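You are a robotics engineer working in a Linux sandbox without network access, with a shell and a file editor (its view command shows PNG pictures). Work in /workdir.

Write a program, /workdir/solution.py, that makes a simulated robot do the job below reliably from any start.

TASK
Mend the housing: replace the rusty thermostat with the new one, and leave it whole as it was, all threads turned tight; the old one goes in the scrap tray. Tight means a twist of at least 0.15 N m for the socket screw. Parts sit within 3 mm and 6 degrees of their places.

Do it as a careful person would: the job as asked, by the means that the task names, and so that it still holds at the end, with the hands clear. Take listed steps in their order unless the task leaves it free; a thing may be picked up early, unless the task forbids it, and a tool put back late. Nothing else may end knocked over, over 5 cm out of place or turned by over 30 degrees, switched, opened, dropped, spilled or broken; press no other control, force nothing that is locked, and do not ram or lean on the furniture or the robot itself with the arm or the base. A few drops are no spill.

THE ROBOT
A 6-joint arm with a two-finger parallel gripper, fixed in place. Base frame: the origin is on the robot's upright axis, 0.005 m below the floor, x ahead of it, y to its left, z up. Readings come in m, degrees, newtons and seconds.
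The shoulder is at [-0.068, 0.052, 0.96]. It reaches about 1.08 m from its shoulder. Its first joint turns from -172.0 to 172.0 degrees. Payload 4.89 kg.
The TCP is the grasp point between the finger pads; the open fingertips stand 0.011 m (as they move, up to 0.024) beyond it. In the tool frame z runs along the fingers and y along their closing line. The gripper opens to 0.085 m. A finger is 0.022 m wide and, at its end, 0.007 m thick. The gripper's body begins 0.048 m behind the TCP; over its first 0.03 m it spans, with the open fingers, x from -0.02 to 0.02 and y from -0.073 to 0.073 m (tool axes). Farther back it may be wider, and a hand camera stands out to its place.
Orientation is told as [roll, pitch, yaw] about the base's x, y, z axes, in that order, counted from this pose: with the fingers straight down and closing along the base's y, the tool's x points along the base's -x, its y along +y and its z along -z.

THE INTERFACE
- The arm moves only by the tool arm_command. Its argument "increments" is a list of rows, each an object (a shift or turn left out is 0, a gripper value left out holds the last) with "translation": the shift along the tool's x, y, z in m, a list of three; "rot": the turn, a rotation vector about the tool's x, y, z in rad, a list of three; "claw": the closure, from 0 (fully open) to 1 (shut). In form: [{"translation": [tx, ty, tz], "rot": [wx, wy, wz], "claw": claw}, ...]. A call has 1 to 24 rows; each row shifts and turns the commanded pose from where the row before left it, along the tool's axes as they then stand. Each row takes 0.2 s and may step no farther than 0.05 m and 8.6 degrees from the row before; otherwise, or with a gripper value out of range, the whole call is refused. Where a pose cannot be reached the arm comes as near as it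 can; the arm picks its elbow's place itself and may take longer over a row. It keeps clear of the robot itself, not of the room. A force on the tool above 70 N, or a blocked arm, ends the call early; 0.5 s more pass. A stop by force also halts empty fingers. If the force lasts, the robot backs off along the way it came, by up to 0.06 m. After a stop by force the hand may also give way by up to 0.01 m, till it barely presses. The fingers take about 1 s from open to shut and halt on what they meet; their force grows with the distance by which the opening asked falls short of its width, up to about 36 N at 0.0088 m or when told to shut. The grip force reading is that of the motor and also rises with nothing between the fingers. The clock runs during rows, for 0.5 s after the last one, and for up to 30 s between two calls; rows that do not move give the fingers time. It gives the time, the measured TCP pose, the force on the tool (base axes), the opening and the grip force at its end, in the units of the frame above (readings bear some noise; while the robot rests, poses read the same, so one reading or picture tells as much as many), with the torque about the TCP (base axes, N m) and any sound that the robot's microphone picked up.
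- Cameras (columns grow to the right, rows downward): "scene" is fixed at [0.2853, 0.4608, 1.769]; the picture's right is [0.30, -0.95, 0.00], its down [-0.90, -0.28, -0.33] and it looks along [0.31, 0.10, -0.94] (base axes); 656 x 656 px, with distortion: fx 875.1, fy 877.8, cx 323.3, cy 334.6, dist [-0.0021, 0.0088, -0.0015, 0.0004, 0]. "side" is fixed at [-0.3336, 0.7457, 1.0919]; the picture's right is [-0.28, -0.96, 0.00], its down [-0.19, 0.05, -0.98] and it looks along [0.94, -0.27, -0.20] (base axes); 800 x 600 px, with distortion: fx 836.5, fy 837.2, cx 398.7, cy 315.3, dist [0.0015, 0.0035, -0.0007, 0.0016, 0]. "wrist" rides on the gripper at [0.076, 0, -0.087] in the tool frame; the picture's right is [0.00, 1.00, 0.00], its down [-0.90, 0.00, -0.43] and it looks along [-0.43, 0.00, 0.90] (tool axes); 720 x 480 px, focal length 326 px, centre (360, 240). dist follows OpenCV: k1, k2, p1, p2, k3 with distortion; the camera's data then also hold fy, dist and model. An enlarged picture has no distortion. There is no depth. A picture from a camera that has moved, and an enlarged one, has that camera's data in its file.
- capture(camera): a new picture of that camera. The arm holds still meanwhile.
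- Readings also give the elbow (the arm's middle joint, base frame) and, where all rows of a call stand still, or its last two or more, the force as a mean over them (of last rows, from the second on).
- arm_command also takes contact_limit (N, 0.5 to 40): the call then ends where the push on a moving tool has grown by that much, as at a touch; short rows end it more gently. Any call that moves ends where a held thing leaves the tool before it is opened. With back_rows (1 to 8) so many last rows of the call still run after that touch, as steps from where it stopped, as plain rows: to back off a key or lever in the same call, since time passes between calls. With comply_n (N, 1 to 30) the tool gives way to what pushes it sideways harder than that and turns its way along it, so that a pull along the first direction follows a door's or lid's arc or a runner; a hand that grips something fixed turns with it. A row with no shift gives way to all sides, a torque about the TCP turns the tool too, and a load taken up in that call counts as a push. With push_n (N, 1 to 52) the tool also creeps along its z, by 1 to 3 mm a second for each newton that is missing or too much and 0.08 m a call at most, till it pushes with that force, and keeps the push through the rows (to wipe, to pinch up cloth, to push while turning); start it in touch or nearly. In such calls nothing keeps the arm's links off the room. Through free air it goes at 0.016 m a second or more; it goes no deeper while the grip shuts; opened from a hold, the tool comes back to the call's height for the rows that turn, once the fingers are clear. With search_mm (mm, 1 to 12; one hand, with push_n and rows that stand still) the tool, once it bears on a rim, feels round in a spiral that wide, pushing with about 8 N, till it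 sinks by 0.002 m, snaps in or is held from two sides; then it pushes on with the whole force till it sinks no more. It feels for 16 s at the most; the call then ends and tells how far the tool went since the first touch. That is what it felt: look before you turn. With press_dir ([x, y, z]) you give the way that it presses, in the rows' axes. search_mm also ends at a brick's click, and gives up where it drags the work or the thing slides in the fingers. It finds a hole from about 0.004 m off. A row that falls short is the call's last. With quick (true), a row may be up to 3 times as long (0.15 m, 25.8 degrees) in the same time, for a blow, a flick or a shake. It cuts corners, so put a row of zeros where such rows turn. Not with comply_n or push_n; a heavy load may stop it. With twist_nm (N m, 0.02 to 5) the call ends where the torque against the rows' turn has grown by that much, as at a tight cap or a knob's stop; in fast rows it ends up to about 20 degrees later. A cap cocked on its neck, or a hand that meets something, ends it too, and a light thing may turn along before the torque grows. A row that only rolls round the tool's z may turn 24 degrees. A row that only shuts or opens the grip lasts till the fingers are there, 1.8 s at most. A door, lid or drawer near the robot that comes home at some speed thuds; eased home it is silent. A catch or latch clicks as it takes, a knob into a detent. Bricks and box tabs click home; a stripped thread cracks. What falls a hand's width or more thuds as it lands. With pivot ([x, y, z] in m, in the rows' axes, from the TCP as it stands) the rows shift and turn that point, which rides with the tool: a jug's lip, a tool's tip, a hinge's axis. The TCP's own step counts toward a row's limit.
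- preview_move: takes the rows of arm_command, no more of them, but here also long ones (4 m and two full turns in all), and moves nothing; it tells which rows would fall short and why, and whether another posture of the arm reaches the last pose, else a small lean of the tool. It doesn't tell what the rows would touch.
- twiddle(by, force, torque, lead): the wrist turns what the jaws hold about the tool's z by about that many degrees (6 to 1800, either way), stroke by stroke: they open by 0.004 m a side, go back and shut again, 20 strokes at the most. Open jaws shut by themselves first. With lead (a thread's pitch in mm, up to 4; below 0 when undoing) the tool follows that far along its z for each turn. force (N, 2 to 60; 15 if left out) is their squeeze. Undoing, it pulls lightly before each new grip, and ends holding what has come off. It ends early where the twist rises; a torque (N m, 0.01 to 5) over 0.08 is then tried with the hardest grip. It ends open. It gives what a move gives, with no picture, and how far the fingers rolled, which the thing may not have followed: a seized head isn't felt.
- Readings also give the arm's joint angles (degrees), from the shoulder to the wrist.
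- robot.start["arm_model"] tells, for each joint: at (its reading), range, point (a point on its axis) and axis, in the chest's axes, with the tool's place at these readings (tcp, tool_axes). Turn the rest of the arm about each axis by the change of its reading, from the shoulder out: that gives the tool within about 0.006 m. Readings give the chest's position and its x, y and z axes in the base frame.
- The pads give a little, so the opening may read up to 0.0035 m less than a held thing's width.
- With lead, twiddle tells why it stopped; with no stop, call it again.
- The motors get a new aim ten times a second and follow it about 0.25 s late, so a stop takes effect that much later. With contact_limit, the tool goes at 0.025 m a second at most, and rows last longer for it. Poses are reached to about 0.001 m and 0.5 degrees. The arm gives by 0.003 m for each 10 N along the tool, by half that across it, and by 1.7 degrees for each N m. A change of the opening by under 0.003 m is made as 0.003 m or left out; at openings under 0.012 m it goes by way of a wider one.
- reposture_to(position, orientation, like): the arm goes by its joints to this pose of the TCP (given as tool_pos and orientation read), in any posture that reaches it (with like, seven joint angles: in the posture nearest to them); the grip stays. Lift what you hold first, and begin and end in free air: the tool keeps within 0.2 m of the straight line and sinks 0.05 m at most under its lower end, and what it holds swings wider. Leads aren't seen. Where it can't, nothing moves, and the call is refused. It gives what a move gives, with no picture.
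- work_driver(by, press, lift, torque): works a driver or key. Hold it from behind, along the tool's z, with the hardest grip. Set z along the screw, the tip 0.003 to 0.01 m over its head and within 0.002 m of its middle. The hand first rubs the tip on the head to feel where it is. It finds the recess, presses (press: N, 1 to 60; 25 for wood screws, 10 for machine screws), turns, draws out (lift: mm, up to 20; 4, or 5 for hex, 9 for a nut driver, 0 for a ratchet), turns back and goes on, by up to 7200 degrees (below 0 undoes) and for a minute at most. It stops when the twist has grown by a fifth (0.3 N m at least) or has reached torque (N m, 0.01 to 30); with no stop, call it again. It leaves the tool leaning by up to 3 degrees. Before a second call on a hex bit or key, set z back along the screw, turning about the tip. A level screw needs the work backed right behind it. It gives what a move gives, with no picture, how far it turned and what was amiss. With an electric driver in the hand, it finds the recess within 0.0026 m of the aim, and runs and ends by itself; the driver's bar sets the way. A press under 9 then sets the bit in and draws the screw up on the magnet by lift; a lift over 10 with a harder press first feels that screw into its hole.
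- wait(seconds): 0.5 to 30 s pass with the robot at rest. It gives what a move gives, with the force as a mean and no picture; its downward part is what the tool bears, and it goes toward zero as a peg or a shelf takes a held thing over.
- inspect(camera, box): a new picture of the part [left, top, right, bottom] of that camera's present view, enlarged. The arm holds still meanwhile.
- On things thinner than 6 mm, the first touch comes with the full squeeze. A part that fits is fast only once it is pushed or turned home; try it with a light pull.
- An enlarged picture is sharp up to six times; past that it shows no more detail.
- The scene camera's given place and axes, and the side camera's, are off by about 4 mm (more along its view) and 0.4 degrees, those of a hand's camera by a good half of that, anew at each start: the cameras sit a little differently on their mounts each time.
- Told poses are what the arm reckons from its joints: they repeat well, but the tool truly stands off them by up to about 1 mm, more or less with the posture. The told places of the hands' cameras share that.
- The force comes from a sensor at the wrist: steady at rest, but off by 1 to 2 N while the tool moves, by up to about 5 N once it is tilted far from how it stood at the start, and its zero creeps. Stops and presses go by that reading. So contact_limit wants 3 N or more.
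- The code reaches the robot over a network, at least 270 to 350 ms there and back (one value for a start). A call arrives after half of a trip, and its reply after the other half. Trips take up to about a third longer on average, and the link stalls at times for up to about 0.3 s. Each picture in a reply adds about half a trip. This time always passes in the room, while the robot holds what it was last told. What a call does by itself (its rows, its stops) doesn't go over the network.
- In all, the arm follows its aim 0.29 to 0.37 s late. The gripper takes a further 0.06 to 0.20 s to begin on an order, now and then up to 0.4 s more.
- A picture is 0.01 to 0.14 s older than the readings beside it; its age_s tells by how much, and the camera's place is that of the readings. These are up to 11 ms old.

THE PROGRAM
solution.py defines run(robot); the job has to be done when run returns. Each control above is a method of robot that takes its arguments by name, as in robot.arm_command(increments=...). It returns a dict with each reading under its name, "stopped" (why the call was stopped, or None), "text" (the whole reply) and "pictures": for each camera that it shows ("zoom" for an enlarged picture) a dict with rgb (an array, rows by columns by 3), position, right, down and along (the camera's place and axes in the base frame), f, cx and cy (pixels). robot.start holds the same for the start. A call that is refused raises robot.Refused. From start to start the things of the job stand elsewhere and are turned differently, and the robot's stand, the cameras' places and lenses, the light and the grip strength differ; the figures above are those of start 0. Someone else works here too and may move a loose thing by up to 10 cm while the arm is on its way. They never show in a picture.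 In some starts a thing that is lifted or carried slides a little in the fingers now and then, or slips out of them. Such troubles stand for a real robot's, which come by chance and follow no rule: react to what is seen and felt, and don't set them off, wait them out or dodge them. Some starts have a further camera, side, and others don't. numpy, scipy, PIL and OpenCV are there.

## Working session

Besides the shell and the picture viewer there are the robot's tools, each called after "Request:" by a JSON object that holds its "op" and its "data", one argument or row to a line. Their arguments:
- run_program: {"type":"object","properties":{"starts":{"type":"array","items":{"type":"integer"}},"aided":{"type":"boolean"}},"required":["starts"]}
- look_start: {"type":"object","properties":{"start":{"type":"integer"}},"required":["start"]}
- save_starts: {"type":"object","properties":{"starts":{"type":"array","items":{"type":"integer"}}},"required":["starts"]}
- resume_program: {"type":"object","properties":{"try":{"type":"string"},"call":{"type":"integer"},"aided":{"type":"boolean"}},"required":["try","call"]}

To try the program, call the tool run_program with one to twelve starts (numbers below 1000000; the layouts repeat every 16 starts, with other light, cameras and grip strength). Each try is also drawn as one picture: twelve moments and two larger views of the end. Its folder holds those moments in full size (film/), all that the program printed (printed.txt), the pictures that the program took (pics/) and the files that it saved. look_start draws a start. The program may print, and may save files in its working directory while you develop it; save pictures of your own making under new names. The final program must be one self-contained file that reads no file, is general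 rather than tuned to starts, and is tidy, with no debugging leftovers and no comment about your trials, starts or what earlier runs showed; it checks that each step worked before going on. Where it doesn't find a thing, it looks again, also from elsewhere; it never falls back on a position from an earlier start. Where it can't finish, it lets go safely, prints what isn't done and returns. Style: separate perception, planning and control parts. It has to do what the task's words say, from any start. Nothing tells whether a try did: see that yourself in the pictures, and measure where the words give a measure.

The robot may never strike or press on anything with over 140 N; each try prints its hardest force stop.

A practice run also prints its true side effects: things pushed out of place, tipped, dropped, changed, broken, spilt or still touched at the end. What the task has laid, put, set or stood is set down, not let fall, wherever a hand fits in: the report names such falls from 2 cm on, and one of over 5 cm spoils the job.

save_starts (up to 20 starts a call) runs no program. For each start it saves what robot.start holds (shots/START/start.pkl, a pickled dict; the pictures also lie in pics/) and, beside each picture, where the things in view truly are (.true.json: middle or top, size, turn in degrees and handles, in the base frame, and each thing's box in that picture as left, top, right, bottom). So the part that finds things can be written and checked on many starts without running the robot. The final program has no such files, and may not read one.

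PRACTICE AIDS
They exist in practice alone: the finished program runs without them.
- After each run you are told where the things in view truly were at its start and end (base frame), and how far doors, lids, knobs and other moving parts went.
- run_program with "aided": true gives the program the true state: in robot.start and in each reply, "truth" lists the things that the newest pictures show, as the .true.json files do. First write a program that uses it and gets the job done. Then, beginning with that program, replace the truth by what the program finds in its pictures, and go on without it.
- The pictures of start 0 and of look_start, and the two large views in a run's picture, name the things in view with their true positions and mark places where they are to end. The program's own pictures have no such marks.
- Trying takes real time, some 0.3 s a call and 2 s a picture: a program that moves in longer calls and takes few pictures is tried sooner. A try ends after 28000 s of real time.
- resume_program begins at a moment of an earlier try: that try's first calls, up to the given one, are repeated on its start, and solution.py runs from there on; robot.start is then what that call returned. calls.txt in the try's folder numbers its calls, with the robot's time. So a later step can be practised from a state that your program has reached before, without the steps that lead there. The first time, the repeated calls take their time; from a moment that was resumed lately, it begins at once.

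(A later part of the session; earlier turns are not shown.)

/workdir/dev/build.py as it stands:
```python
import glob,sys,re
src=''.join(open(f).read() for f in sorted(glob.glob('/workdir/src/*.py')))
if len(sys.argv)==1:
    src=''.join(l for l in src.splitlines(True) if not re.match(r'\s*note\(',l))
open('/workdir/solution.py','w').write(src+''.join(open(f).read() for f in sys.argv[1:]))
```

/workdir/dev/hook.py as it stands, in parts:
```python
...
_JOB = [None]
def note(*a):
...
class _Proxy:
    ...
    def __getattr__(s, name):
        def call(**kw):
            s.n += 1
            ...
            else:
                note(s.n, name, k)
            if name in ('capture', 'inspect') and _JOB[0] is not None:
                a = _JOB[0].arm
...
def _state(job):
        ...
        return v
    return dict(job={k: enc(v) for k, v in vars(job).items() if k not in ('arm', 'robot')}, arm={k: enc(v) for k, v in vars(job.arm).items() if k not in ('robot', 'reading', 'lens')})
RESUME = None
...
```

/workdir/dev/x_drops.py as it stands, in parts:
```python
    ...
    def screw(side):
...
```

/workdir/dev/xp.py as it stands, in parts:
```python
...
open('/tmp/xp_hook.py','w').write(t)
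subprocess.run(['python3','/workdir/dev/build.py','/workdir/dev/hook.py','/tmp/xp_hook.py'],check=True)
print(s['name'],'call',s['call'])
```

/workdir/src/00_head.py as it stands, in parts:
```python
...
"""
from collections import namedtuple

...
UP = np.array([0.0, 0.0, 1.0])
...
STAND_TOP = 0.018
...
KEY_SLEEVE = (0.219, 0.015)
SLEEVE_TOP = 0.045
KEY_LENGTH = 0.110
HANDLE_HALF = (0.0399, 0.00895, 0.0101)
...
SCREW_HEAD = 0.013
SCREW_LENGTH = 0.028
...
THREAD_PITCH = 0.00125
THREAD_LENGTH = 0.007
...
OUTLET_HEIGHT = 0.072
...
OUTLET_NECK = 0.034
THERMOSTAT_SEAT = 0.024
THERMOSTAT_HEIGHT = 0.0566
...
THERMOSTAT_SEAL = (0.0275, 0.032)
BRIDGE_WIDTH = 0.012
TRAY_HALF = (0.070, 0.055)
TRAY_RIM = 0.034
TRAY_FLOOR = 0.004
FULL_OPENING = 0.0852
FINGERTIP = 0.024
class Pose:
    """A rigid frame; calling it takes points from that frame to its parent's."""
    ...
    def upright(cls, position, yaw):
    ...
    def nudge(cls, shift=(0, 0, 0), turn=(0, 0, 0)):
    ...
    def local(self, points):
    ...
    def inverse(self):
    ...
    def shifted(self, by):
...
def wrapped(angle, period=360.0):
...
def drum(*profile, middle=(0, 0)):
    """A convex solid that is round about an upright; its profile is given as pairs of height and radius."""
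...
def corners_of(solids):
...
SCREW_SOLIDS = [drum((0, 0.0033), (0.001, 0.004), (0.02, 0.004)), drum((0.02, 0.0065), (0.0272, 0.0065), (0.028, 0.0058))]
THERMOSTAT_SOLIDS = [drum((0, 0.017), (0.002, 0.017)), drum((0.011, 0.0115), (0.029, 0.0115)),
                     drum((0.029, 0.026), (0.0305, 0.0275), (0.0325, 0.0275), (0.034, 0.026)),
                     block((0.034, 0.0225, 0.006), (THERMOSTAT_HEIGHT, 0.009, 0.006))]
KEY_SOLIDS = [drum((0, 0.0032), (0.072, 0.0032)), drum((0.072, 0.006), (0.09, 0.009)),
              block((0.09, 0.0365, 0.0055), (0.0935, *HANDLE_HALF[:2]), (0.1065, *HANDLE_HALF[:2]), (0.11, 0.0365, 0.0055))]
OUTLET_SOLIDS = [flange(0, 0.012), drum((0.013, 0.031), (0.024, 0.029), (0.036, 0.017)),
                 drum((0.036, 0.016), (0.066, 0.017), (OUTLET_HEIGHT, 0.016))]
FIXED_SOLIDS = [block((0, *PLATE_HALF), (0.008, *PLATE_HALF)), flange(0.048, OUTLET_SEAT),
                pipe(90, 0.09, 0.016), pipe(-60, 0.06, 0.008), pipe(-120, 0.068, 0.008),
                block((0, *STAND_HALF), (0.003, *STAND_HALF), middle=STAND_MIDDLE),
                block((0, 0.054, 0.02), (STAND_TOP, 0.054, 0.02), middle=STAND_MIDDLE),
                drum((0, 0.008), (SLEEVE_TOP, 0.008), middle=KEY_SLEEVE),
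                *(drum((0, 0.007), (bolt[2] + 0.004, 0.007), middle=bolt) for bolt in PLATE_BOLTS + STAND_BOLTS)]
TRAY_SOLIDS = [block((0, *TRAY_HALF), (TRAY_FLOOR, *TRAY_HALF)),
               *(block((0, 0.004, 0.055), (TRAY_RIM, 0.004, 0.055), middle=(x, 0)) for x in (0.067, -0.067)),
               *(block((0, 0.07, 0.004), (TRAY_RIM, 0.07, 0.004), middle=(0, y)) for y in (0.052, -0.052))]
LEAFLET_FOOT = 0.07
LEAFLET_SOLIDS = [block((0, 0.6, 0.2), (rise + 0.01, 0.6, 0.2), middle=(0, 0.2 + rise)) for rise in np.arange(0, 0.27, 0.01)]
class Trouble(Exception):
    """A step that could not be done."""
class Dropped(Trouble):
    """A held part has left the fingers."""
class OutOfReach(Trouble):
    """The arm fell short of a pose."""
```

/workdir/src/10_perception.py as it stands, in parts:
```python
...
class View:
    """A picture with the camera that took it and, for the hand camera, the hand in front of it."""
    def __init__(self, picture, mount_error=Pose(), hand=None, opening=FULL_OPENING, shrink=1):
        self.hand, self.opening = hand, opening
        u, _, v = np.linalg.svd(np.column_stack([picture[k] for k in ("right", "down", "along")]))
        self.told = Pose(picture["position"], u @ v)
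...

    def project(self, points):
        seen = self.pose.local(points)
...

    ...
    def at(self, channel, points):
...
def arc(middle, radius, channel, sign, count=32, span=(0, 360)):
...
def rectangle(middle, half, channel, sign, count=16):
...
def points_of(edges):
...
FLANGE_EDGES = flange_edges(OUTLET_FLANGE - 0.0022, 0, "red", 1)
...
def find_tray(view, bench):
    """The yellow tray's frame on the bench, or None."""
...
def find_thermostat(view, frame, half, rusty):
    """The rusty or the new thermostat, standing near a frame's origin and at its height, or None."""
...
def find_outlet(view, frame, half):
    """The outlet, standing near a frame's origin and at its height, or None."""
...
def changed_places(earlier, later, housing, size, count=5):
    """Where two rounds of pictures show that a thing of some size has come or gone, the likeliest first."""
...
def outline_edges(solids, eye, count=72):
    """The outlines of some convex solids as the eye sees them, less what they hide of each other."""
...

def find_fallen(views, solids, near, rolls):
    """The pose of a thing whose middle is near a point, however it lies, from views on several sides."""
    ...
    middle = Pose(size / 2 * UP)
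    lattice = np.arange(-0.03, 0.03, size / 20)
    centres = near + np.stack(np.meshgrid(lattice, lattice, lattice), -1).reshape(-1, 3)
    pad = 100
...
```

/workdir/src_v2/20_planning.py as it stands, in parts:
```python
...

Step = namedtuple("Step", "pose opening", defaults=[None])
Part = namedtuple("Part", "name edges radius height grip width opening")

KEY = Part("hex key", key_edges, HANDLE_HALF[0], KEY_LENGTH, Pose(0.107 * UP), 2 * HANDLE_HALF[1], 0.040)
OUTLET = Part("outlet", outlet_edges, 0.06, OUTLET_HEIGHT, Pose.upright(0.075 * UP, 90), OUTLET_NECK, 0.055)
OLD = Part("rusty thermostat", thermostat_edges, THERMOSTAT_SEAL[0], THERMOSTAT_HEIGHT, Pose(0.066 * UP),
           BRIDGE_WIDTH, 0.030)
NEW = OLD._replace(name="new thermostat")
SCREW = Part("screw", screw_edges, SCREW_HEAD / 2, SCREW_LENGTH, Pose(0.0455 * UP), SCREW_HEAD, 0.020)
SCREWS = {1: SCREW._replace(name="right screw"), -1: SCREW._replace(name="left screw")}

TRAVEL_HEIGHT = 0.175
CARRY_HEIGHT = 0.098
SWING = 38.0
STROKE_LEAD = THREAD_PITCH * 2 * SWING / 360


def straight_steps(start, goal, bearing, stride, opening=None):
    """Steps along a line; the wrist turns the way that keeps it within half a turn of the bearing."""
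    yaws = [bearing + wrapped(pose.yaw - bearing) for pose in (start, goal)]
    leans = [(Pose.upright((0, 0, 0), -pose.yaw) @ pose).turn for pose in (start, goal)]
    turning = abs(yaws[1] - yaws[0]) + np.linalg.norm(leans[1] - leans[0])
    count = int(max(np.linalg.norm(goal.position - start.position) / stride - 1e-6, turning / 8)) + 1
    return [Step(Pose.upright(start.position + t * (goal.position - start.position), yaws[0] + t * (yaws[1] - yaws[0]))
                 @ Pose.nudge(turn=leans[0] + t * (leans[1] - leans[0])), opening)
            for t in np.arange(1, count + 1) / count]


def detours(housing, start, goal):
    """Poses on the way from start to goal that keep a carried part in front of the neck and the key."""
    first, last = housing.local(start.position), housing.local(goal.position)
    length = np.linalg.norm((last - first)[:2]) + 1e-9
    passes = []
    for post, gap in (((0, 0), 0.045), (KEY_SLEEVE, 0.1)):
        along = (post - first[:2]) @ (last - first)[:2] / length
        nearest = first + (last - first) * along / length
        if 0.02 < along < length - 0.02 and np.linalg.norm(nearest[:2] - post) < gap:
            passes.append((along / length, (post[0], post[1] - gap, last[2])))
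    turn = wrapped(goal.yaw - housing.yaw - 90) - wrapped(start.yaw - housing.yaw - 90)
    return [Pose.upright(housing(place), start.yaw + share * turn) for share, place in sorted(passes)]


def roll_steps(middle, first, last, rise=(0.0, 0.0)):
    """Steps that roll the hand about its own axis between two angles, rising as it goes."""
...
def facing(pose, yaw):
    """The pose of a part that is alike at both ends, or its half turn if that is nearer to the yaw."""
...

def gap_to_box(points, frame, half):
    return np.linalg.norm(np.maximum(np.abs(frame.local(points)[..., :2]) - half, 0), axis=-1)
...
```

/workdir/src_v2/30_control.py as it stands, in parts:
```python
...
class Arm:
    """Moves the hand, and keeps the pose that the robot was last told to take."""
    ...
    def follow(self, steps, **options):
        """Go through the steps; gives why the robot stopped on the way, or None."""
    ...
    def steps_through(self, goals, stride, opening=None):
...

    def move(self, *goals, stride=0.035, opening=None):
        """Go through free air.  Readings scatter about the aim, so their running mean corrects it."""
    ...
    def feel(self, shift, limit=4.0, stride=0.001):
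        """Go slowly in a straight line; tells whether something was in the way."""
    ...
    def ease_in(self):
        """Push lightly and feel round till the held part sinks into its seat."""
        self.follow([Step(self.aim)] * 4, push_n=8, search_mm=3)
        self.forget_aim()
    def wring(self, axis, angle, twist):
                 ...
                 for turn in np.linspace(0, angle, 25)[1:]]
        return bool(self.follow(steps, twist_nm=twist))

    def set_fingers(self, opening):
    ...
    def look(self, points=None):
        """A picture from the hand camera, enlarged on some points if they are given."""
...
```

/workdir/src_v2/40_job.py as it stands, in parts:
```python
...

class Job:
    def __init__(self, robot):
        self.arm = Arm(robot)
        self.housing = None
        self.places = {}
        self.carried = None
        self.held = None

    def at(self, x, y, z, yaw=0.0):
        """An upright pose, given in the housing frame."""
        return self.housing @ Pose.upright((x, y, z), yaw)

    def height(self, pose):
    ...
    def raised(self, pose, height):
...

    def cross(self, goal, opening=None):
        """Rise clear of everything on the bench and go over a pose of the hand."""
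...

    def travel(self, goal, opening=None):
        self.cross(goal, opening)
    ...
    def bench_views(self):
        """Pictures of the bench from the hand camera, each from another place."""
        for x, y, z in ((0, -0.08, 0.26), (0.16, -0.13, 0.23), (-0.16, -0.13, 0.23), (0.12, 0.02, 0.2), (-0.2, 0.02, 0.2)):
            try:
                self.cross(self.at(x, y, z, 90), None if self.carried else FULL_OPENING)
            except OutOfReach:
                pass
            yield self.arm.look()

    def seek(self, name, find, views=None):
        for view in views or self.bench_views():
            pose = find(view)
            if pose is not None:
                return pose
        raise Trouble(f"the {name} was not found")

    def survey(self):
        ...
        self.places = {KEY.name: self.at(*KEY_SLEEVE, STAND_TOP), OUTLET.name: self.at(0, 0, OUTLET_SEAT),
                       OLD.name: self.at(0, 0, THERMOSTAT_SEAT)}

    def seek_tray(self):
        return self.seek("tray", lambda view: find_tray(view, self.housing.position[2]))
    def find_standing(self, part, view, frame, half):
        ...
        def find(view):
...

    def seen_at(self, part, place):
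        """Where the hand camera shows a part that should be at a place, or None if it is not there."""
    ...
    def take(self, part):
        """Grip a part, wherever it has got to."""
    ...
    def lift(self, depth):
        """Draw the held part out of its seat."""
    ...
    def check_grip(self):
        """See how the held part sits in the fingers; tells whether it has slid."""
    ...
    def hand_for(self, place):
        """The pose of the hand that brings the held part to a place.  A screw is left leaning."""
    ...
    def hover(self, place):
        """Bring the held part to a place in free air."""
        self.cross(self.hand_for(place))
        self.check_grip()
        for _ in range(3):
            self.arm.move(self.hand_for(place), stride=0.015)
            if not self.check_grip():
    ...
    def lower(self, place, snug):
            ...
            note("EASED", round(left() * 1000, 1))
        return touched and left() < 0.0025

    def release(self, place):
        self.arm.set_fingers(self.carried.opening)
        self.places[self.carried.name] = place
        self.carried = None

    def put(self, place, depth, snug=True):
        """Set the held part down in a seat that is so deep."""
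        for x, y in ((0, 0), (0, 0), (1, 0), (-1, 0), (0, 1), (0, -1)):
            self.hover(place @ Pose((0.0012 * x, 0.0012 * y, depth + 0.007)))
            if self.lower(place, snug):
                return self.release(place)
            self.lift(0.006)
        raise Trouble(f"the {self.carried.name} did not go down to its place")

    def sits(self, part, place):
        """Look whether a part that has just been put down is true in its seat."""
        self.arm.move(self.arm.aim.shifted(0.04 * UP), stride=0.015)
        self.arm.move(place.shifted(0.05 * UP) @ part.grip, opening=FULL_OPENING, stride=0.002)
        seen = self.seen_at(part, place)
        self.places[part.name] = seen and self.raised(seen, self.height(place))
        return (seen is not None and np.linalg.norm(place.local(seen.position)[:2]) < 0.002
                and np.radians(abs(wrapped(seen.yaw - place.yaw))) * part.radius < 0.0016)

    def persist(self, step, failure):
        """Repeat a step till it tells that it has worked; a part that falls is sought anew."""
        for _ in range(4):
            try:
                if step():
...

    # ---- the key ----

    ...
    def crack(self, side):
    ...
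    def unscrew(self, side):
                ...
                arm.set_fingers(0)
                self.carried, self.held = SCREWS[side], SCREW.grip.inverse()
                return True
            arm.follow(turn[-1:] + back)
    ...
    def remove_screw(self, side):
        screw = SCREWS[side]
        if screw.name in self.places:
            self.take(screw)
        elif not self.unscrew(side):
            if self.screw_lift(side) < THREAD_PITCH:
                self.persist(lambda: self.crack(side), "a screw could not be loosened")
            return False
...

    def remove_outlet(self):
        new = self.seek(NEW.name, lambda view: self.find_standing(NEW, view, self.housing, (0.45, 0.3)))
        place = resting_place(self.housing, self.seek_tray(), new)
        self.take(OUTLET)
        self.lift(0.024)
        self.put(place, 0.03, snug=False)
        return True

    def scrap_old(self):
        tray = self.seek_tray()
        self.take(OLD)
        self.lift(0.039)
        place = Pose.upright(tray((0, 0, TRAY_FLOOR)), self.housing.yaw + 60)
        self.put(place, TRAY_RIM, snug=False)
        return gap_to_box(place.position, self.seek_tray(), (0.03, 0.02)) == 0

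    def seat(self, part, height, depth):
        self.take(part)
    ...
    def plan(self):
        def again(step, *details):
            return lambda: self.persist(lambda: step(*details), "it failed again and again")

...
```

```bash
cd /workdir && python3 - <<'EOF'
p='/workdir/src/20_planning.py'
s=open(p).read()
a=s.index("Step = namedtuple"); b=s.index("def straight_steps")
s=s[:a]+'''Step = namedtuple("Step", "pose opening", defaults=[None])
Part = namedtuple("Part", "name edges solids radius height grip width opening pinches")
# A place on a part's axis where it can be pinched; roll is None where it is round.
Pinch = namedtuple("Pinch", "height width roll")

KEY = Part("hex key", key_edges, KEY_SOLIDS, HANDLE_HALF[0], KEY_LENGTH, Pose(0.107 * UP), 2 * HANDLE_HALF[1], 0.040,
           [Pinch(0.1, 2 * HANDLE_HALF[1], 0), Pinch(0.1, 2 * HANDLE_HALF[0], 90)])
OUTLET = Part("outlet", outlet_edges, OUTLET_SOLIDS, 0.06, OUTLET_HEIGHT, Pose.upright(0.075 * UP, 90), OUTLET_NECK, 0.055,
              [Pinch(0.06, OUTLET_NECK, None)])
OLD = Part("rusty thermostat", thermostat_edges, THERMOSTAT_SOLIDS, THERMOSTAT_SEAL[0], THERMOSTAT_HEIGHT, Pose(0.066 * UP),
           BRIDGE_WIDTH, 0.030, [Pinch(0.051, BRIDGE_WIDTH, 0), Pinch(THERMOSTAT_SEAL[1], 2 * THERMOSTAT_SEAL[0], None)])
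NEW = OLD._replace(name="new thermostat")
SCREW = Part("screw", screw_edges, SCREW_SOLIDS, SCREW_HEAD / 2, SCREW_LENGTH, Pose(0.0455 * UP), SCREW_HEAD, 0.020,
             [Pinch(0.024, SCREW_HEAD, None), Pinch(0.015, 0.008, None)])
SCREWS = {1: SCREW._replace(name="right screw"), -1: SCREW._replace(name="left screw")}
PARTS = [KEY, OUTLET, OLD, NEW, *SCREWS.values()]

TRAVEL_HEIGHT = 0.175
CARRY_GAP = 0.012
MOST_LEAN = 45.0
SWING = 38.0
STROKE_LEAD = THREAD_PITCH * 2 * SWING / 360


class Terrain:
    """A map, in millimetre cells, of how high things stand on the bench."""

    HALF = np.array([600, 400])

    def __init__(self, housing, things):
        self.housing = housing
        tops = np.zeros(2 * self.HALF[::-1], np.float32)
        clouds = [pose(solid.points) for pose, solids in things for solid in solids]
        for cloud in sorted(clouds, key=lambda cloud: cloud[:, 2].max()):
            cv2.fillConvexPoly(tops, cv2.convexHull(self.cells(cloud)), cloud[:, 2].max() - housing.position[2])
        self.tops = {0: tops}
        self.room = cv2.distanceTransform((tops == 0).astype(np.uint8), cv2.DIST_L2, 5) / 1000

    def cells(self, points):
        return np.clip(np.round(self.housing.local(points)[:, :2] * 1000) + self.HALF, 0, 2 * self.HALF - 1).astype(np.int32)

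    def headroom(self, points, margin):
        """How far some points could sink before one is level with something within the margin of it."""
        if margin not in self.tops:
            width = 2 * round(margin * 1000) + 1
            self.tops[margin] = cv2.dilate(self.tops[0], cv2.getStructuringElement(cv2.MORPH_ELLIPSE, (width, width)))
        x, y = self.cells(points).T
        return (points[:, 2] - self.tops[margin][y, x]).min() - self.housing.position[2]

    def gap(self, points):
        """The level distance from some points to the nearest thing."""
        x, y = self.cells(points).T
        return self.room[y, x].min()


def fingertip(opening):
    """How far the fingertips stand beyond the TCP; they swing on links."""
    return np.sqrt(0.0575 ** 2 - (opening / 2 - 0.0056) ** 2) - 0.0575 + FINGERTIP


def hand_points(opening):
    """Points that fill the fingers, the gripper's body, the wrist and the camera."""
    tip, side = -fingertip(opening), opening / 2
    limbs = [[(tip, -0.011, 0.011, side, side + 0.007), (tip + 0.019, -0.011, 0.011, side, side + 0.008),
              (tip + 0.05, -0.014, 0.014, side, side + 0.03)],
             [(0.048, -0.02, 0.02, 0, 0.073), (0.078, -0.04, 0.04, 0, 0.073), (0.15, -0.045, 0.045, 0, 0.045),
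              (0.19, -0.06, 0.06, 0, 0.06), (0.3, -0.06, 0.06, 0, 0.06)],
             [(0.07, -0.1, -0.03, 0, 0.045), (0.12, -0.11, -0.03, 0, 0.045)]]
    return np.array([(x, y * way, z) for limb in limbs for low, high in zip(limb, limb[1:])
                     for z, left, right, inner, outer in np.linspace(low, high, 4)
                     for x in np.linspace(left, right, 5) for y in np.linspace(inner, outer, 4) for way in (1, -1)])


'''+s[b:]
a=s.index("def detours"); b=s.index("def roll_steps")
s=s[:a]+'''def low_route(terrain, start, goal, bearing, points):
    """Poses that bring the hand, with some points riding on it, to above the goal, clearing things by a small gap."""
    def profile(*stops):
        poses = [start] + [step.pose for ends in zip(stops, stops[1:]) for step in straight_steps(*ends, bearing, 0.015)]
        given = np.array([pose.position[2] for pose in poses])
        needed = given + CARRY_GAP - np.array([terrain.headroom(pose(points), CARRY_GAP) for pose in poses])
        needed[[0, -1]] = np.maximum(needed, given)[[0, -1]]
        apart = np.abs(np.subtract.outer(np.arange(len(poses)), np.arange(len(poses))))
        levels = (needed - 0.02 * np.maximum(apart - 1, 0)).max(1)
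        return [pose.shifted(rise * UP) for pose, rise in zip(poses, levels - given)]

    straight = straight_steps(start, goal, bearing, 0.005)
    across = np.cross(UP, goal.position - start.position)
    across /= np.linalg.norm(across) + 1e-9
    routes = [profile(start, goal)]
    routes += [profile(start, straight[int(share * len(straight))].pose.shifted(offset * across), goal)
               for share in (0.1, 0.3, 0.5, 0.7, 0.9) for offset in (-0.08, -0.04, 0.04, 0.08)]
    ground = min(pose.position[2] for route in routes for pose in route) - 0.02
    return min(routes, key=lambda route: sum((pose.position[2] - ground) ** 2 for pose in route))


def pinch_choices(part, pose, terrain):
    """Ways to pinch a part that lies at a pose, as variants of the part; the best for standing it up come first."""
    level = Pose(rotation=pose.rotation).local(UP)
    level_roll = np.degrees(np.arctan2(level[1], level[0]))
    holds = sorted(((x, bite) for x in (0, 0.004, -0.004, 0.007, -0.007) for bite in (0.01, 0.007, 0.005, 0.0035, 0.0025)),
                   key=lambda hold: -min(hold[1], 0.011 - abs(hold[0])))

    def best_hold(turned, pinch, points):
        for x, bite in holds:
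            grip = turned @ Pose((x, 0, fingertip(pinch.width) - bite))
            cloud = grip(points)
            if terrain.headroom(pose(cloud), 0.001) > 0.0005 and not any(
                    (cloud @ solid.equations[:, :3].T < -solid.equations[:, 3] - 0.001).all(1).any() for solid in part.solids):
                return grip, 4000 * min(bite, 0.011 - abs(x), 0.005) + 12 * (terrain.headroom(pose(cloud), 0.004) > 0.0005)
        return None, 0

    choices = []
    for rank, pinch in enumerate(part.pinches):
        opening = min(1.25 * pinch.width + 0.006, FULL_OPENING)
        points = np.concatenate([hand_points(opening), hand_points(pinch.width)[:160]])
        rolls = level_roll + np.arange(0, 360, 15) if pinch.roll is None else (pinch.roll, pinch.roll + 180)
        for roll, swing in itertools.product(rolls, range(-180, 180, 9)):
            turned = Pose.upright(pinch.height * UP, roll) @ Pose.nudge(turn=(0, swing, 0))
            hand = pose @ turned
            grip, firmness = best_hold(turned, pinch, points) if hand.tilt < MOST_LEAN + 2 else (None, 0)
            if grip:
                merit = (firmness - 10 * rank - max(abs(swing) - MOST_LEAN, 0) - 0.2 * abs(swing) - hand.tilt ** 2 / 300
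                         - 40 * abs(hand.rotation[2, 1]) - 0.02 * abs(wrapped(hand.yaw - terrain.housing.yaw - 90)))
                choices.append((merit, part._replace(grip=grip, width=pinch.width, opening=opening,
                                                     edges=lambda eye: outline_edges(part.solids, eye))))
    return [choice for _, choice in sorted(choices, key=lambda pair: -pair[0])]


def landings(part, held, spots, bearing):
    """Poses in which a held part could be set down on one of the spots, the most upright first."""
    swing = np.degrees(np.arctan2(-held.rotation[0, 2], held.rotation[2, 2]))
    best = np.clip(swing, -MOST_LEAN, MOST_LEAN)
    for lean in sorted((best + step for step in range(-90, 91, 8) if abs(best + step) <= MOST_LEAN), key=lambda a: abs(a - swing)):
        for spot, turn in itertools.product(spots, (-90, 90, 0)):
            pose = Pose.upright((0, 0, 0), bearing + turn) @ Pose.nudge(turn=(0, lean, 0)) @ held
            yield pose.shifted(spot - (*pose(part.height / 2 * UP)[:2], pose(corners_of(part.solids))[:, 2].min()))


def free_place(terrain, points, near):
    """A place on the bench in front of the housing that leaves room round some points."""
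    places = [terrain.housing @ Pose((x, y, 0)) for x in np.arange(-0.25, 0.26, 0.01) for y in np.arange(-0.17, -0.095, 0.01)]
    return max(places, key=lambda place: min(terrain.gap(place(points)), 0.035) - 0.03 * np.linalg.norm(place.position - near))


'''+s[b:]
s=s[:s.index("def gap_to_box")]
open(p,'w').write(s)

p='/workdir/src/00_head.py'
s=open(p).read()
s=s.replace("from collections import namedtuple","import itertools\nfrom collections import namedtuple")
open(p,'w').write(s)

p='/workdir/src/10_perception.py'
s=open(p).read()
s=s.replace("        self.hand, self.opening = hand, opening\n","        self.picture, self.mount_error, self.hand, self.opening = picture, mount_error, hand, opening\n")
s=s.replace('''    def project(self, points):''','''    def coarser(self, point, pixel):
        """The view, shrunk till a pixel has about that size at the point."""
        shrink = round(pixel * self.focal[0] / np.linalg.norm(point - self.pose.position))
        return View(self.picture, self.mount_error, self.hand, self.opening, max(shrink, 1))

    def project(self, points):''')
s=s.replace('''def find_fallen(views, solids, near, rolls):''','''def find_fallen(sharp_views, solids, near, rolls):''')
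s=s.replace('''    lattice = np.arange(-0.03, 0.03, size / 20)
''','''    views = [view.coarser(near, size / 100 + 0.00025) for view in sharp_views]
    lattice = np.arange(-size / 2 - 0.01, size / 2 + 0.01, size / 20)
''')
open(p,'w').write(s)

p='/workdir/src/30_control.py'
s=open(p).read()
s=s.replace('''    def move(self, *goals''','''    def can_reach(self, *goals):
        steps = self.steps_through(goals, 0.1)
        steps = steps[::-1 - len(steps) // 24][::-1]
        rows = list(map(self.row, [self.aim] + [step.pose for step in steps], steps))
        return "fall short" not in self.robot.preview_move(increments=rows)["text"]

    def move(self, *goals''')
s=s.replace('''        self.follow([Step(self.aim)] * 4, push_n=8, search_mm=3)''','''        down = self.TOOL_AXES * (-UP @ self.aim.rotation)
        self.follow([Step(self.aim)] * 4, push_n=8, search_mm=3, press_dir=down.tolist())''')
s=s.replace('''        return bool(self.follow(steps, twist_nm=twist))''','''        return "torque" in (self.follow(steps, twist_nm=twist) or "")''')
open(p,'w').write(s)

p='/workdir/src/40_job.py'
s=open(p).read()
s=s.replace('''        self.places = {}
        self.carried = None
        self.held = None
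''','''        self.places = {}
        self.tray = None
        self.loose = {}
        self.rounds = []
        self.carried = None
        self.held = None
        self.target = None
''')
a=s.index("    def cross("); b=s.index("    def travel(")
s=s[:a]+'''    def terrain(self, without, leaflet=LEAFLET_FOOT):
        """The map of the bench, less one part."""
        things = {part.name: (self.places[part.name], part.solids) for part in PARTS if self.places.get(part.name)}
        things.update(self.loose, housing=(self.housing, FIXED_SOLIDS), tray=(self.tray, TRAY_SOLIDS),
                      leaflet=(self.at(0, leaflet, 0), LEAFLET_SOLIDS))
        return Terrain(self.housing, [thing for name, thing in things.items() if name != without.name])

    def cross(self, goal, opening=None):
        """Rise clear of everything on the bench and go over a pose of the empty hand."""
        arm = self.arm
        if self.height(arm.aim) < TRAVEL_HEIGHT - 0.003:
            arm.move(self.raised(arm.aim, TRAVEL_HEIGHT), stride=0.02)
        arm.move(self.raised(goal, max(TRAVEL_HEIGHT, self.height(goal))), opening=opening)

    def within_reach(self, goal):
        return self.arm.can_reach(*(self.raised(pose, TRAVEL_HEIGHT) for pose in (self.arm.aim, goal)), goal)

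    def go_to_look(self, goal):
        """Take the open hand to a pose, or as far toward it as the arm reaches."""
        for _ in range(12):
            if self.within_reach(goal):
                return self.cross(goal, FULL_OPENING)
            goal = goal.shifted(-0.03 * goal.position * (1, 1, 0))

'''+s[b:]
a=s.index("            try:\n                self.cross(self.at(x, y, z, 90)"); b=s.index("            yield self.arm.look()")
s=s[:a]+"            self.go_to_look(self.at(x, y, z, 90))\n"+s[b:]
s=s.replace("((0, -0.08, 0.26), (0.16, -0.13, 0.23), (-0.16, -0.13, 0.23), (0.12, 0.02, 0.2), (-0.2, 0.02, 0.2))","((0, -0.08, 0.26), (-0.15, -0.04, 0.23), (0.15, -0.04, 0.23), (0.16, -0.14, 0.2), (-0.2, -0.12, 0.2))")
a=s.index("    def seek_tray("); b=s.index("    def seen_at(")
s=s[:a]+'''    def find_standing(self, part, view, frame, half=(0.45, 0.3)):
        return find_outlet(view, frame, half) if part is OUTLET else find_thermostat(view, frame, half, rusty=part is OLD)

    def is_loose(self, part):
        place = self.places.get(part.name)
        return part in (NEW, OUTLET) and (place is None or self.height(place) < 0.001)

    def look_round(self):
        """Picture the bench from three places, and note where the loose things stand."""
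        def tray_in(view):
            return find_tray(view, self.housing.position[2])

        views = list(itertools.islice(self.bench_views(), 3))
        self.rounds = self.rounds[:1] + self.rounds[-1:] + [views]
        self.tray = first_found(tray_in, views) or self.tray or self.seek("tray", tray_in)
        self.loose = {}
        for part in filter(self.is_loose, PARTS):
            place = first_found(lambda view: self.find_standing(part, view, self.housing), views)
            if place:
                self.loose[part.name] = (place, part.solids + [drum((0, 0.023), (part.height, 0.023))])

    def locate(self, part):
        """Search the bench for a part, and look at it from close by."""
        if self.is_loose(part):
            self.look_round()
        if part.name in self.loose:
            rough = self.raised(Pose(self.loose[part.name][0].position, self.housing.rotation), 0)
            self.go_to_look(rough @ Pose.upright((0, 0.03, TRAVEL_HEIGHT), 90))
            view = self.arm.look(rough(points_of(rectangle(0.03 * UP, (part.radius + 0.02,) * 2, "light", 0))))
            place = self.find_standing(part, view, rough, (0.06, 0.06))
            place = place and self.ready_place(part, self.raised(place, 0))
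            if place:
                return place
        return self.recover(part, [])

    def ready_place(self, part, pose):
        """The place of a part if it stands upright where its usual grip has room, else None."""
        if pose.tilt > 8:
            return None
        place = Pose.upright(pose(0.8 * part.height * UP) - 0.8 * part.height * UP, pose.yaw)
        place = self.raised(place, 0) if self.height(place) < 0.002 else place
        turns = range(0, 180, 15) if part.solids is SCREW_SOLIDS else [0]
        terrain, points = self.terrain_about(part, pose), part.grip(hand_points(part.opening))
        for margin, turn in itertools.product((0.01, 0.004, 0.001), turns):
            turned = facing(place @ Pose.upright((0, 0, 0), turn), self.housing.yaw + 90 - part.grip.yaw)
            if terrain.headroom(turned(points), margin) > 0.001 and self.within_reach(turned @ part.grip):
                return turned
        return None

'''+s[b:]
s=s.replace('''        for view in views or self.bench_views():
            pose = find(view)
            if pose is not None:
                return pose
        raise Trouble(f"the {name} was not found")''','''        pose = first_found(find, views or self.bench_views())
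        if pose is None:
            raise Trouble(f"the {name} was not found")
        return pose''')
s=s.replace('''class Job:
''','''def first_found(find, views):
    return next(filter(None, map(find, views)), None)


class Job:
''')
s=s.replace('''                       OLD.name: self.at(0, 0, THERMOSTAT_SEAT)}''','''                       OLD.name: self.at(0, 0, THERMOSTAT_SEAT),
                       **{screw.name: self.screw_place(side) for side, screw in SCREWS.items()}}''')
s=s.replace('''        self.cross(self.hand_for(place))
        self.check_grip()
''','''        arm, part = self.arm, self.carried
        self.target = place
        points = np.concatenate([hand_points(part.width), self.held(corners_of(part.solids))])
        arm.move(*low_route(self.terrain(part), arm.aim, self.hand_for(place), arm.bearing, points), stride=0.026)
        self.check_grip()
''')
s=s.replace('''            self.arm.move(self.hand_for(place), stride=0.015)''','''            arm.move(self.hand_for(place), stride=0.015)''')
s=s.replace("return touched and left() < 0.0025","return touched and left() < (0.0025 if snug else 0.006)")
s=s.replace('''        self.places[self.carried.name] = place
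        self.carried = None
''','''        self.places[self.carried.name] = place
        self.loose.pop(self.carried.name, None)
        self.carried = None

    def let_go(self):
        """Open the fingers, after setting down whatever is still between them."""
        arm = self.arm
        arm.set_fingers(0)
        if arm.opening > 0.004:
            with contextlib.suppress(Dropped):
                arm.feel(-self.height(arm.aim) * UP, stride=0.003)
        self.carried = self.carried._replace(opening=min(max(self.carried.opening, arm.opening + 0.01), FULL_OPENING))
        self.release(None)

    def set_down(self, spots, depth, snug=False):
        """Put the held part on one of some spots, as upright as the arm can."""
        part = self.carried
        terrain, points = self.terrain(part), hand_points(part.opening)
        for place in landings(part, self.held, spots, np.degrees(np.arctan2(spots[0][1], spots[0][0]))):
            hand = self.hand_for(place)
            if terrain.headroom(hand(points), 0.004) > 0.001 and self.within_reach(hand):
                self.put(place, depth, snug)
                return place
        raise OutOfReach(f"the {part.name} cannot be brought to its place")
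''')
a=s.index("    def persist("); b=s.index("    # ---- the key ----")
s=s[:a]+'''    # ---- parts that have fallen ----

    def terrain_about(self, part, pose):
        """The map of the bench round a fallen part, which must lie in front of the leaflet."""
        return self.terrain(part, max(LEAFLET_FOOT, self.housing.local(pose(corners_of(part.solids)))[:, 1].max() + 0.03))

    def close_views(self, part, point):
        """Enlarged pictures of a place from several sides."""
        views = []
        for yaw, back in ((-10, 0.09), (50, 0.09), (90, -0.04), (130, 0.09), (190, 0.09)):
            goal = self.raised(Pose.upright(point, self.housing.yaw + yaw), 0) @ Pose((-back, 0, 0))
            self.go_to_look(goal.shifted(max(TRAVEL_HEIGHT, self.housing.local(goal.position)[1] + 0.04) * UP))
            views.append(self.arm.look(point + (part.height + 0.01) * np.concatenate([np.eye(3), -np.eye(3)])))
        return views

    def search(self, part, hints):
        """Find a part however it lies: where the bench has changed, or at one of the hinted poses."""
        self.look_round()
        middle = part.height / 2 * UP
        twins = [(self.loose.get(other.name) or [self.places.get(other.name)])[0]
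                 for other in PARTS if other.solids is part.solids and other.name != part.name]
        recent, older = (changed_places(earlier, self.rounds[-1], self.housing, part.height) for earlier in self.rounds[-2::-1])
        tried, fits = [], []
        for point in recent[:2] + [hint(middle) for hint in hints] + recent[2:] + older:
            if all(np.linalg.norm(point - other) > 0.012 for other in tried):
                tried.append(point)
                fit = find_fallen(self.close_views(part, point), part.solids, point,
                                  [0] if part.solids is SCREW_SOLIDS else range(0, 180, 15))
                note("FOUND", part.name, self.housing.local(point) * 1000, self.housing.local(fit.pose(middle)) * 1000, round(fit.pose.tilt), round(fit.support, 2))
                if all(np.linalg.norm(fit.pose(middle) - twin(middle)) > 0.01 for twin in twins if twin):
                    fits.append(fit)
                    if fit.support > 0.65:
                        break
        fits = [fit for fit in fits if fit.support > 0.45]
        if not fits:
            raise Trouble(f"the {part.name} was not found")
        return max(fits, key=lambda fit: fit.support).pose

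    def pick_up(self, part, pose):
        """Pinch a part that lies at a pose and lift it; tells whether it is held."""
        arm = self.arm
        choices = pinch_choices(part, pose, self.terrain_about(part, pose))
        choice = next((choice for choice in choices if self.within_reach(pose @ choice.grip)), None)
        if choice is None:
            raise OutOfReach(f"the {part.name} lies where the hand cannot get at it")
        hand = pose @ choice.grip
        note("PINCH", choice.width, choice.grip.position * 1000, round(choice.grip.tilt), "hand", round(hand.tilt), round(hand.yaw - self.housing.yaw), len(choices), [c is choice for c in choices].index(True))
        self.travel(hand.shifted(0.045 * UP), choice.opening)
        arm.feel(-0.037 * UP, stride=0.003) or arm.feel(-0.009 * UP)
        arm.follow([Step(arm.aim.shifted(0.001 * UP))])
        arm.set_fingers(0)
        if not arm.holds(choice):
            arm.set_fingers(choice.opening)
            return False
        self.carried, self.held = choice, choice.grip.inverse()
        self.lift(0.03)
        self.check_grip()
        return True

    def stand_up(self, part):
        """Set a part that has been picked up where it can be taken in the usual way."""
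        if part is KEY:
            return self.set_down([self.housing((*KEY_SLEEVE, STAND_TOP))], SLEEVE_TOP - STAND_TOP, snug=True)
        terrain, ring = self.terrain(part), arc((0, 0, 0), part.radius + 0.01, "light", 0).points
        spots = [free_place(terrain, ring, near).position
                 for near in (self.arm.pose.position, self.housing((0.2, -0.17, 0)), self.housing((-0.1, -0.17, 0)))]
        return self.set_down(spots, 0.005)

    def recover(self, part, hints):
        """Find a part that has got away and bring it upright; gives its place."""
        for _ in range(6):
            pose = self.search(part, hints)
            place = self.ready_place(part, pose)
            if place:
                return place
            hints = [pose]
            try:
                if self.pick_up(part, pose):
                    hints = [self.stand_up(part)]
            except Dropped:
                self.let_go()
        raise Trouble(f"the {part.name} could not be stood up")

    def persist(self, step):
        """Repeat a step till it tells that it has worked; a part that slips out on the way is recovered."""
        if not self.carried:
            self.look_round()
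        for _ in range(4):
            try:
                if step():
                    return
            except Dropped:
                note("DROPPED")
                if self.carried:
                    part = self.carried
                    hints = [self.places[part.name], self.target, self.raised(self.arm.pose @ self.held, 0)]
                    self.let_go()
                    self.places[part.name] = self.recover(part, [hint for hint in hints if hint])
        raise Trouble("it failed again and again")

'''+s[b:]
s=s.replace('''                self.carried, self.held = SCREWS[side], SCREW.grip.inverse()
''','''                self.places[SCREWS[side].name] = self.screw_place(side, THREAD_LENGTH)
                self.carried, self.held = SCREWS[side], SCREW.grip.inverse()
                self.undone.add(side)
''')
s=s.replace("        self.target = None\n","        self.target = None\n        self.undone = set()\n")
s=s.replace('''        screw = SCREWS[side]
        if screw.name in self.places:
            self.take(screw)''','''        if side in self.undone:
            self.take(SCREWS[side])''')
s=s.replace('''self.persist(lambda: self.crack(side), "a screw could not be loosened")''','''self.persist(lambda: self.crack(side))''')
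s=s.replace('''self.persist(lambda: step(*details), "it failed again and again")''','''self.persist(lambda: step(*details))''')
a=s.index("    def remove_outlet("); b=s.index("    def seat(")
s=s[:a]+'''    def remove_outlet(self):
        self.take(OUTLET)
        self.lift(0.024)
        self.put(free_place(self.terrain(OUTLET), points_of(FLANGE_EDGES), self.housing.position), 0.008, snug=False)
        return True

    def scrap_old(self):
        self.take(OLD)
        self.lift(0.039)
        place = self.set_down([self.tray((0, 0, TRAY_FLOOR)) * (0.99, 0.99, 1)], TRAY_RIM)
        self.look_round()
        return np.all(np.abs(self.tray.local(place.position)[:2]) < np.subtract(TRAY_HALF, 0.025))

'''+s[b:]
open(p,'w').write(s)

p='/workdir/dev/hook.py'
s=open(p).read()
s=s.replace("if k not in ('arm', 'robot')}","if k not in ('arm', 'robot', 'rounds', 'loose')}")
s=s.replace("                note(s.n, name, k)\n","                note(s.n, name, k, o['text'][:200].replace('\\n', ' ') if 'preview' in name and 'fall short' in o['text'] else '')\n")
open(p,'w').write(s)
EOF
python3 dev/build.py dev/hook.py && python3 - <<'EOF'
exec(open('/workdir/dev/lib.py').read())
H=Pose.upright((0.669,0.618,0.736),-52)
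t=time.time()
T=Terrain(H,[(H,FIXED_SOLIDS),(H@Pose((0,LEAFLET_FOOT,0)),LEAFLET_SOLIDS),(H@Pose((0,0,.058)),OUTLET_SOLIDS),(H@Pose.upright((.219,.015,.018),90),KEY_SOLIDS)])
pts=np.concatenate([hand_points(.013),SCREW.grip.inverse()(corners_of(SCREW_SOLIDS))])
R=low_route(T,H@Pose.upright((-.048,0,.12),0),H@Pose.upright((.147,.015,.07),0),35,pts)
print(time.time()-t,len(pts)); print([tuple(np.round(H.local(r.position)*1000-(0,0,45.5)).astype(int).tolist()) for r in R])
for az in (0,90,180,270):
    t=time.time()
    pose=H@Pose.upright((.108,0,.0052),az)@Pose.nudge(turn=(0,81,0))@Pose((0,0,-.014))
    C=pinch_choices(SCREW,pose,T); c=C[0]; h=H.inverse()@pose@c.grip
    print(az,len(C),c.width,c.grip.position*1000,c.grip.tilt,h.tilt,h.yaw,time.time()-t)
    L=next(landings(c,c.grip.inverse(),[H((0,-.14,0))],35)); print(H.local(L.position),L.tilt,(L@c.grip).tilt)
EOF
```

```text
0.07104015350341797 1264
[(-48, 0, 106), (-45, 14, 106), (-42, 27, 106), (-39, 41, 86), (-36, 54, 84), (-33, 68, 70), (-30, 82, 56), (-17, 76, 56), (-3, 71, 56), (11, 66, 70), (24, 61, 70), (38, 56, 70), (52, 51, 55), (65, 46, 38), (79, 41, 31), (92, 35, 26), (106, 30, 30), (120, 25, 30), (133, 20, 30), (147, 15, 30)]
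0 7 0.013 [-20.1    0.    26.39] 63.0 18.00000000000003 -4.526255776862543e-15 0.5058009624481201
[-0.01 -0.14  0.  ] 24.00000000000002 39.000000000000014
90 26 0.013 [-19.44   0.    33.54] 45.00000000000001 35.999999999999986 89.99999999999997 0.4955861568450928
[-0.   -0.14  0.  ] 6.000000000000026 39.0
180 8 0.013 [-20.1    0.    26.39] 63.0 18.00000000000003 180.0 0.49962377548217773
[-0.01 -0.14  0.  ] 24.00000000000002 39.000000000000014
270 29 0.013 [-19.44   0.    33.54] 45.00000000000001 35.999999999999986 89.99999999999999 0.49933290481567383
[ 0.   -0.14  0.  ] 1.999999999999765 42.99999999999999
```

```bash
cd /workdir && python3 - <<'EOF'
p='/workdir/src/20_planning.py'
s=open(p).read()
s=s.replace("range(-90, 91, 8)","range(-88, 89, 8)")
s=s.replace("terrain.headroom(pose(points), CARRY_GAP)","terrain.headroom(pose(points), 0.009)")
old=s[s.index("    routes = [profile(start, goal)]"):s.index("    ground = min(")]
s=s.replace(old,'''    turns = [straight[int(share * len(straight))].pose.shifted(offset * across)
             for share in (0.1, 0.3, 0.5, 0.7, 0.9) for offset in (-0.08, -0.04, 0.04, 0.08)]
    routes = [profile(start, goal)]
    routes += [profile(start, turn, goal) for turn in turns if -0.17 < terrain.housing.local(turn.position)[1] < 0.02]
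''')
open(p,'w').write(s)
p='/workdir/src/00_head.py'
s=open(p).read()
s=s.replace("import itertools\n","import contextlib\nimport itertools\n")
open(p,'w').write(s)
EOF
cat > dev/x_fumble.py <<'EOF'
# practice only: open the fingers once in some carries, to exercise the recovery
FUMBLE = globals().get('FUMBLE', 0.7)
_route = low_route
_mv = Arm.move
_fum = dict(rng=None, done=set(), arm=False)
def _route2(*a):
    _fum['arm'] = True
    return _route(*a)
low_route = _route2
def _move(self, *goals, **kw):
    job = _JOB[0]
    if _fum['arm']:
        _fum['arm'] = False
        if _fum['rng'] is None: _fum['rng'] = np.random.default_rng(int(abs(job.housing.position[0]) * 1e7))
        rng = _fum['rng']
        names = [f.name for f in _tb.extract_stack()]
        key = (job.carried.name, names[names.index('persist') + 2])
        if 'recover' not in names and key not in _fum['done'] and len(goals) > 5:
            _fum['done'].add(key)
            if rng.random() < (FUMBLE.get(job.carried.name.split()[-1], 0) if isinstance(FUMBLE, dict) else FUMBLE):
                steps = self.steps_through(goals, kw['stride'])
                k = rng.integers(1, len(steps))
                steps = (steps + steps[-1:] * 3)[:k + 2]
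                steps[k] = Step(steps[k].pose, job.carried.width + 0.03)
                try: self.follow(steps)
                except Dropped: pass
                note('FUMBLE', job.carried.name, job.housing.local((self.pose @ job.held).position) * 1000)
                self.follow([Step(self.aim.shifted(0.02 * i * UP)) for i in (1, 2)])
                raise Dropped('fumbled')
    return _mv(self, *goals, **kw)
Arm.move = _move
EOF
python3 dev/build.py dev/hook.py dev/x_fumble.py
```

```text
(no output)
```

Request:
{"op": "run_program", "data": {
  "starts": [37,20,25],
  "aided": true
}}

```text
start 37: the program ran to its end; ended at 579 s after 410 calls; force stops 0; side effects: none; picture: runs/020_start37/film.png
truly, at the start (base frame, m): new thermostat middle [0.553, 0.582, 0.772], turned -50.0 degrees; water outlet middle [0.62, 0.647, 0.838], turned -47.0 degrees; socket screw middle [0.587, 0.682, 0.809], turned -47.0 degrees; socket screw middle [0.652, 0.611, 0.809], turned -47.0 degrees; rusty thermostat middle [0.62, 0.646, 0.796], turned -47.0 degrees; scrap top [0.535, 0.791, 0.748], turned -38.0 degrees
truly, at the end (base frame, m): new thermostat middle [0.553, 0.582, 0.772], turned -50.0 degrees; water outlet middle [0.62, 0.647, 0.838], turned -47.0 degrees; socket screw middle [0.587, 0.682, 0.809], turned -47.0 degrees; socket screw middle [0.736, 0.464, 0.749], turned -39.0 degrees; rusty thermostat middle [0.62, 0.646, 0.796], turned -47.0 degrees; scrap top [0.535, 0.791, 0.748], turned -38.0 degrees; hex key middle [0.778, 0.497, 0.817], turned 43.0 degrees; leaflet middle [0.865, 0.796, 0.876], turned -60.0 degrees
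Not done: take the right screw out: the right screw lies where the hand cannot get at it

start 20: the program ran to its end; ended at 3750 s after 2892 calls; force stops 0; side effects: none; picture: runs/020_start20/film.png
truly, at the start (base frame, m): new thermostat middle [0.495, 0.503, 0.769], turned 59.0 degrees; water outlet middle [0.533, 0.608, 0.835], turned -46.0 degrees; socket screw middle [0.5, 0.643, 0.806], turned -46.0 degrees; socket screw middle [0.566, 0.573, 0.806], turned -46.0 degrees; scrap top [0.339, 0.745, 0.745], turned -79.0 degrees; hex key middle [0.695, 0.46, 0.814], turned -46.0 degrees
truly, at the end (base frame, m): new thermostat middle [0.495, 0.503, 0.769], turned 59.0 degrees; water outlet middle [0.533, 0.608, 0.835], turned -46.0 degrees; socket screw middle [0.538, 0.546, 0.754], turned -168.0 degrees; socket screw middle [0.667, 0.491, 0.759], turned 105.0 degrees; scrap top [0.339, 0.745, 0.745], turned -79.0 degrees; hex key middle [0.695, 0.46, 0.814], turned 44.0 degrees; scrap tray middle [0.339, 0.745, 0.758], turned -79.0 degrees; leaflet middle [0.634, 0.88, 0.873], turned -33.0 degrees
Not done: take the left screw out: the left screw could not be gripped

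start 25: the program ran to its end; ended at 774 s after 417 calls; force stops 0; side effects: none; picture: runs/020_start25/film.png
truly, at the start (base frame, m): new thermostat middle [0.474, 0.558, 0.771], turned -17.0 degrees; water outlet middle [0.469, 0.698, 0.836], turned -43.0 degrees; socket screw middle [0.434, 0.731, 0.807], turned -43.0 degrees; socket screw middle [0.504, 0.666, 0.807], turned -43.0 degrees; rusty thermostat middle [0.469, 0.698, 0.795], turned -43.0 degrees; scrap top [0.353, 0.83, 0.746], turned -31.0 degrees
truly, at the end (base frame, m): new thermostat middle [0.474, 0.558, 0.771], turned -17.0 degrees; water outlet middle [0.469, 0.698, 0.836], turned -43.0 degrees; socket screw middle [0.434, 0.731, 0.815], turned -3.0 degrees; socket screw middle [0.61, 0.589, 0.76], turned 148.0 degrees; rusty thermostat middle [0.469, 0.698, 0.795], turned -43.0 degrees; scrap top [0.353, 0.83, 0.746], turned -31.0 degrees; hex key middle [0.64, 0.561, 0.815], turned 47.0 degrees; leaflet middle [0.676, 0.809, 0.875], turned -38.0 degrees
Not done: take the left screw out: the left screw lies where the hand cannot get at it
```

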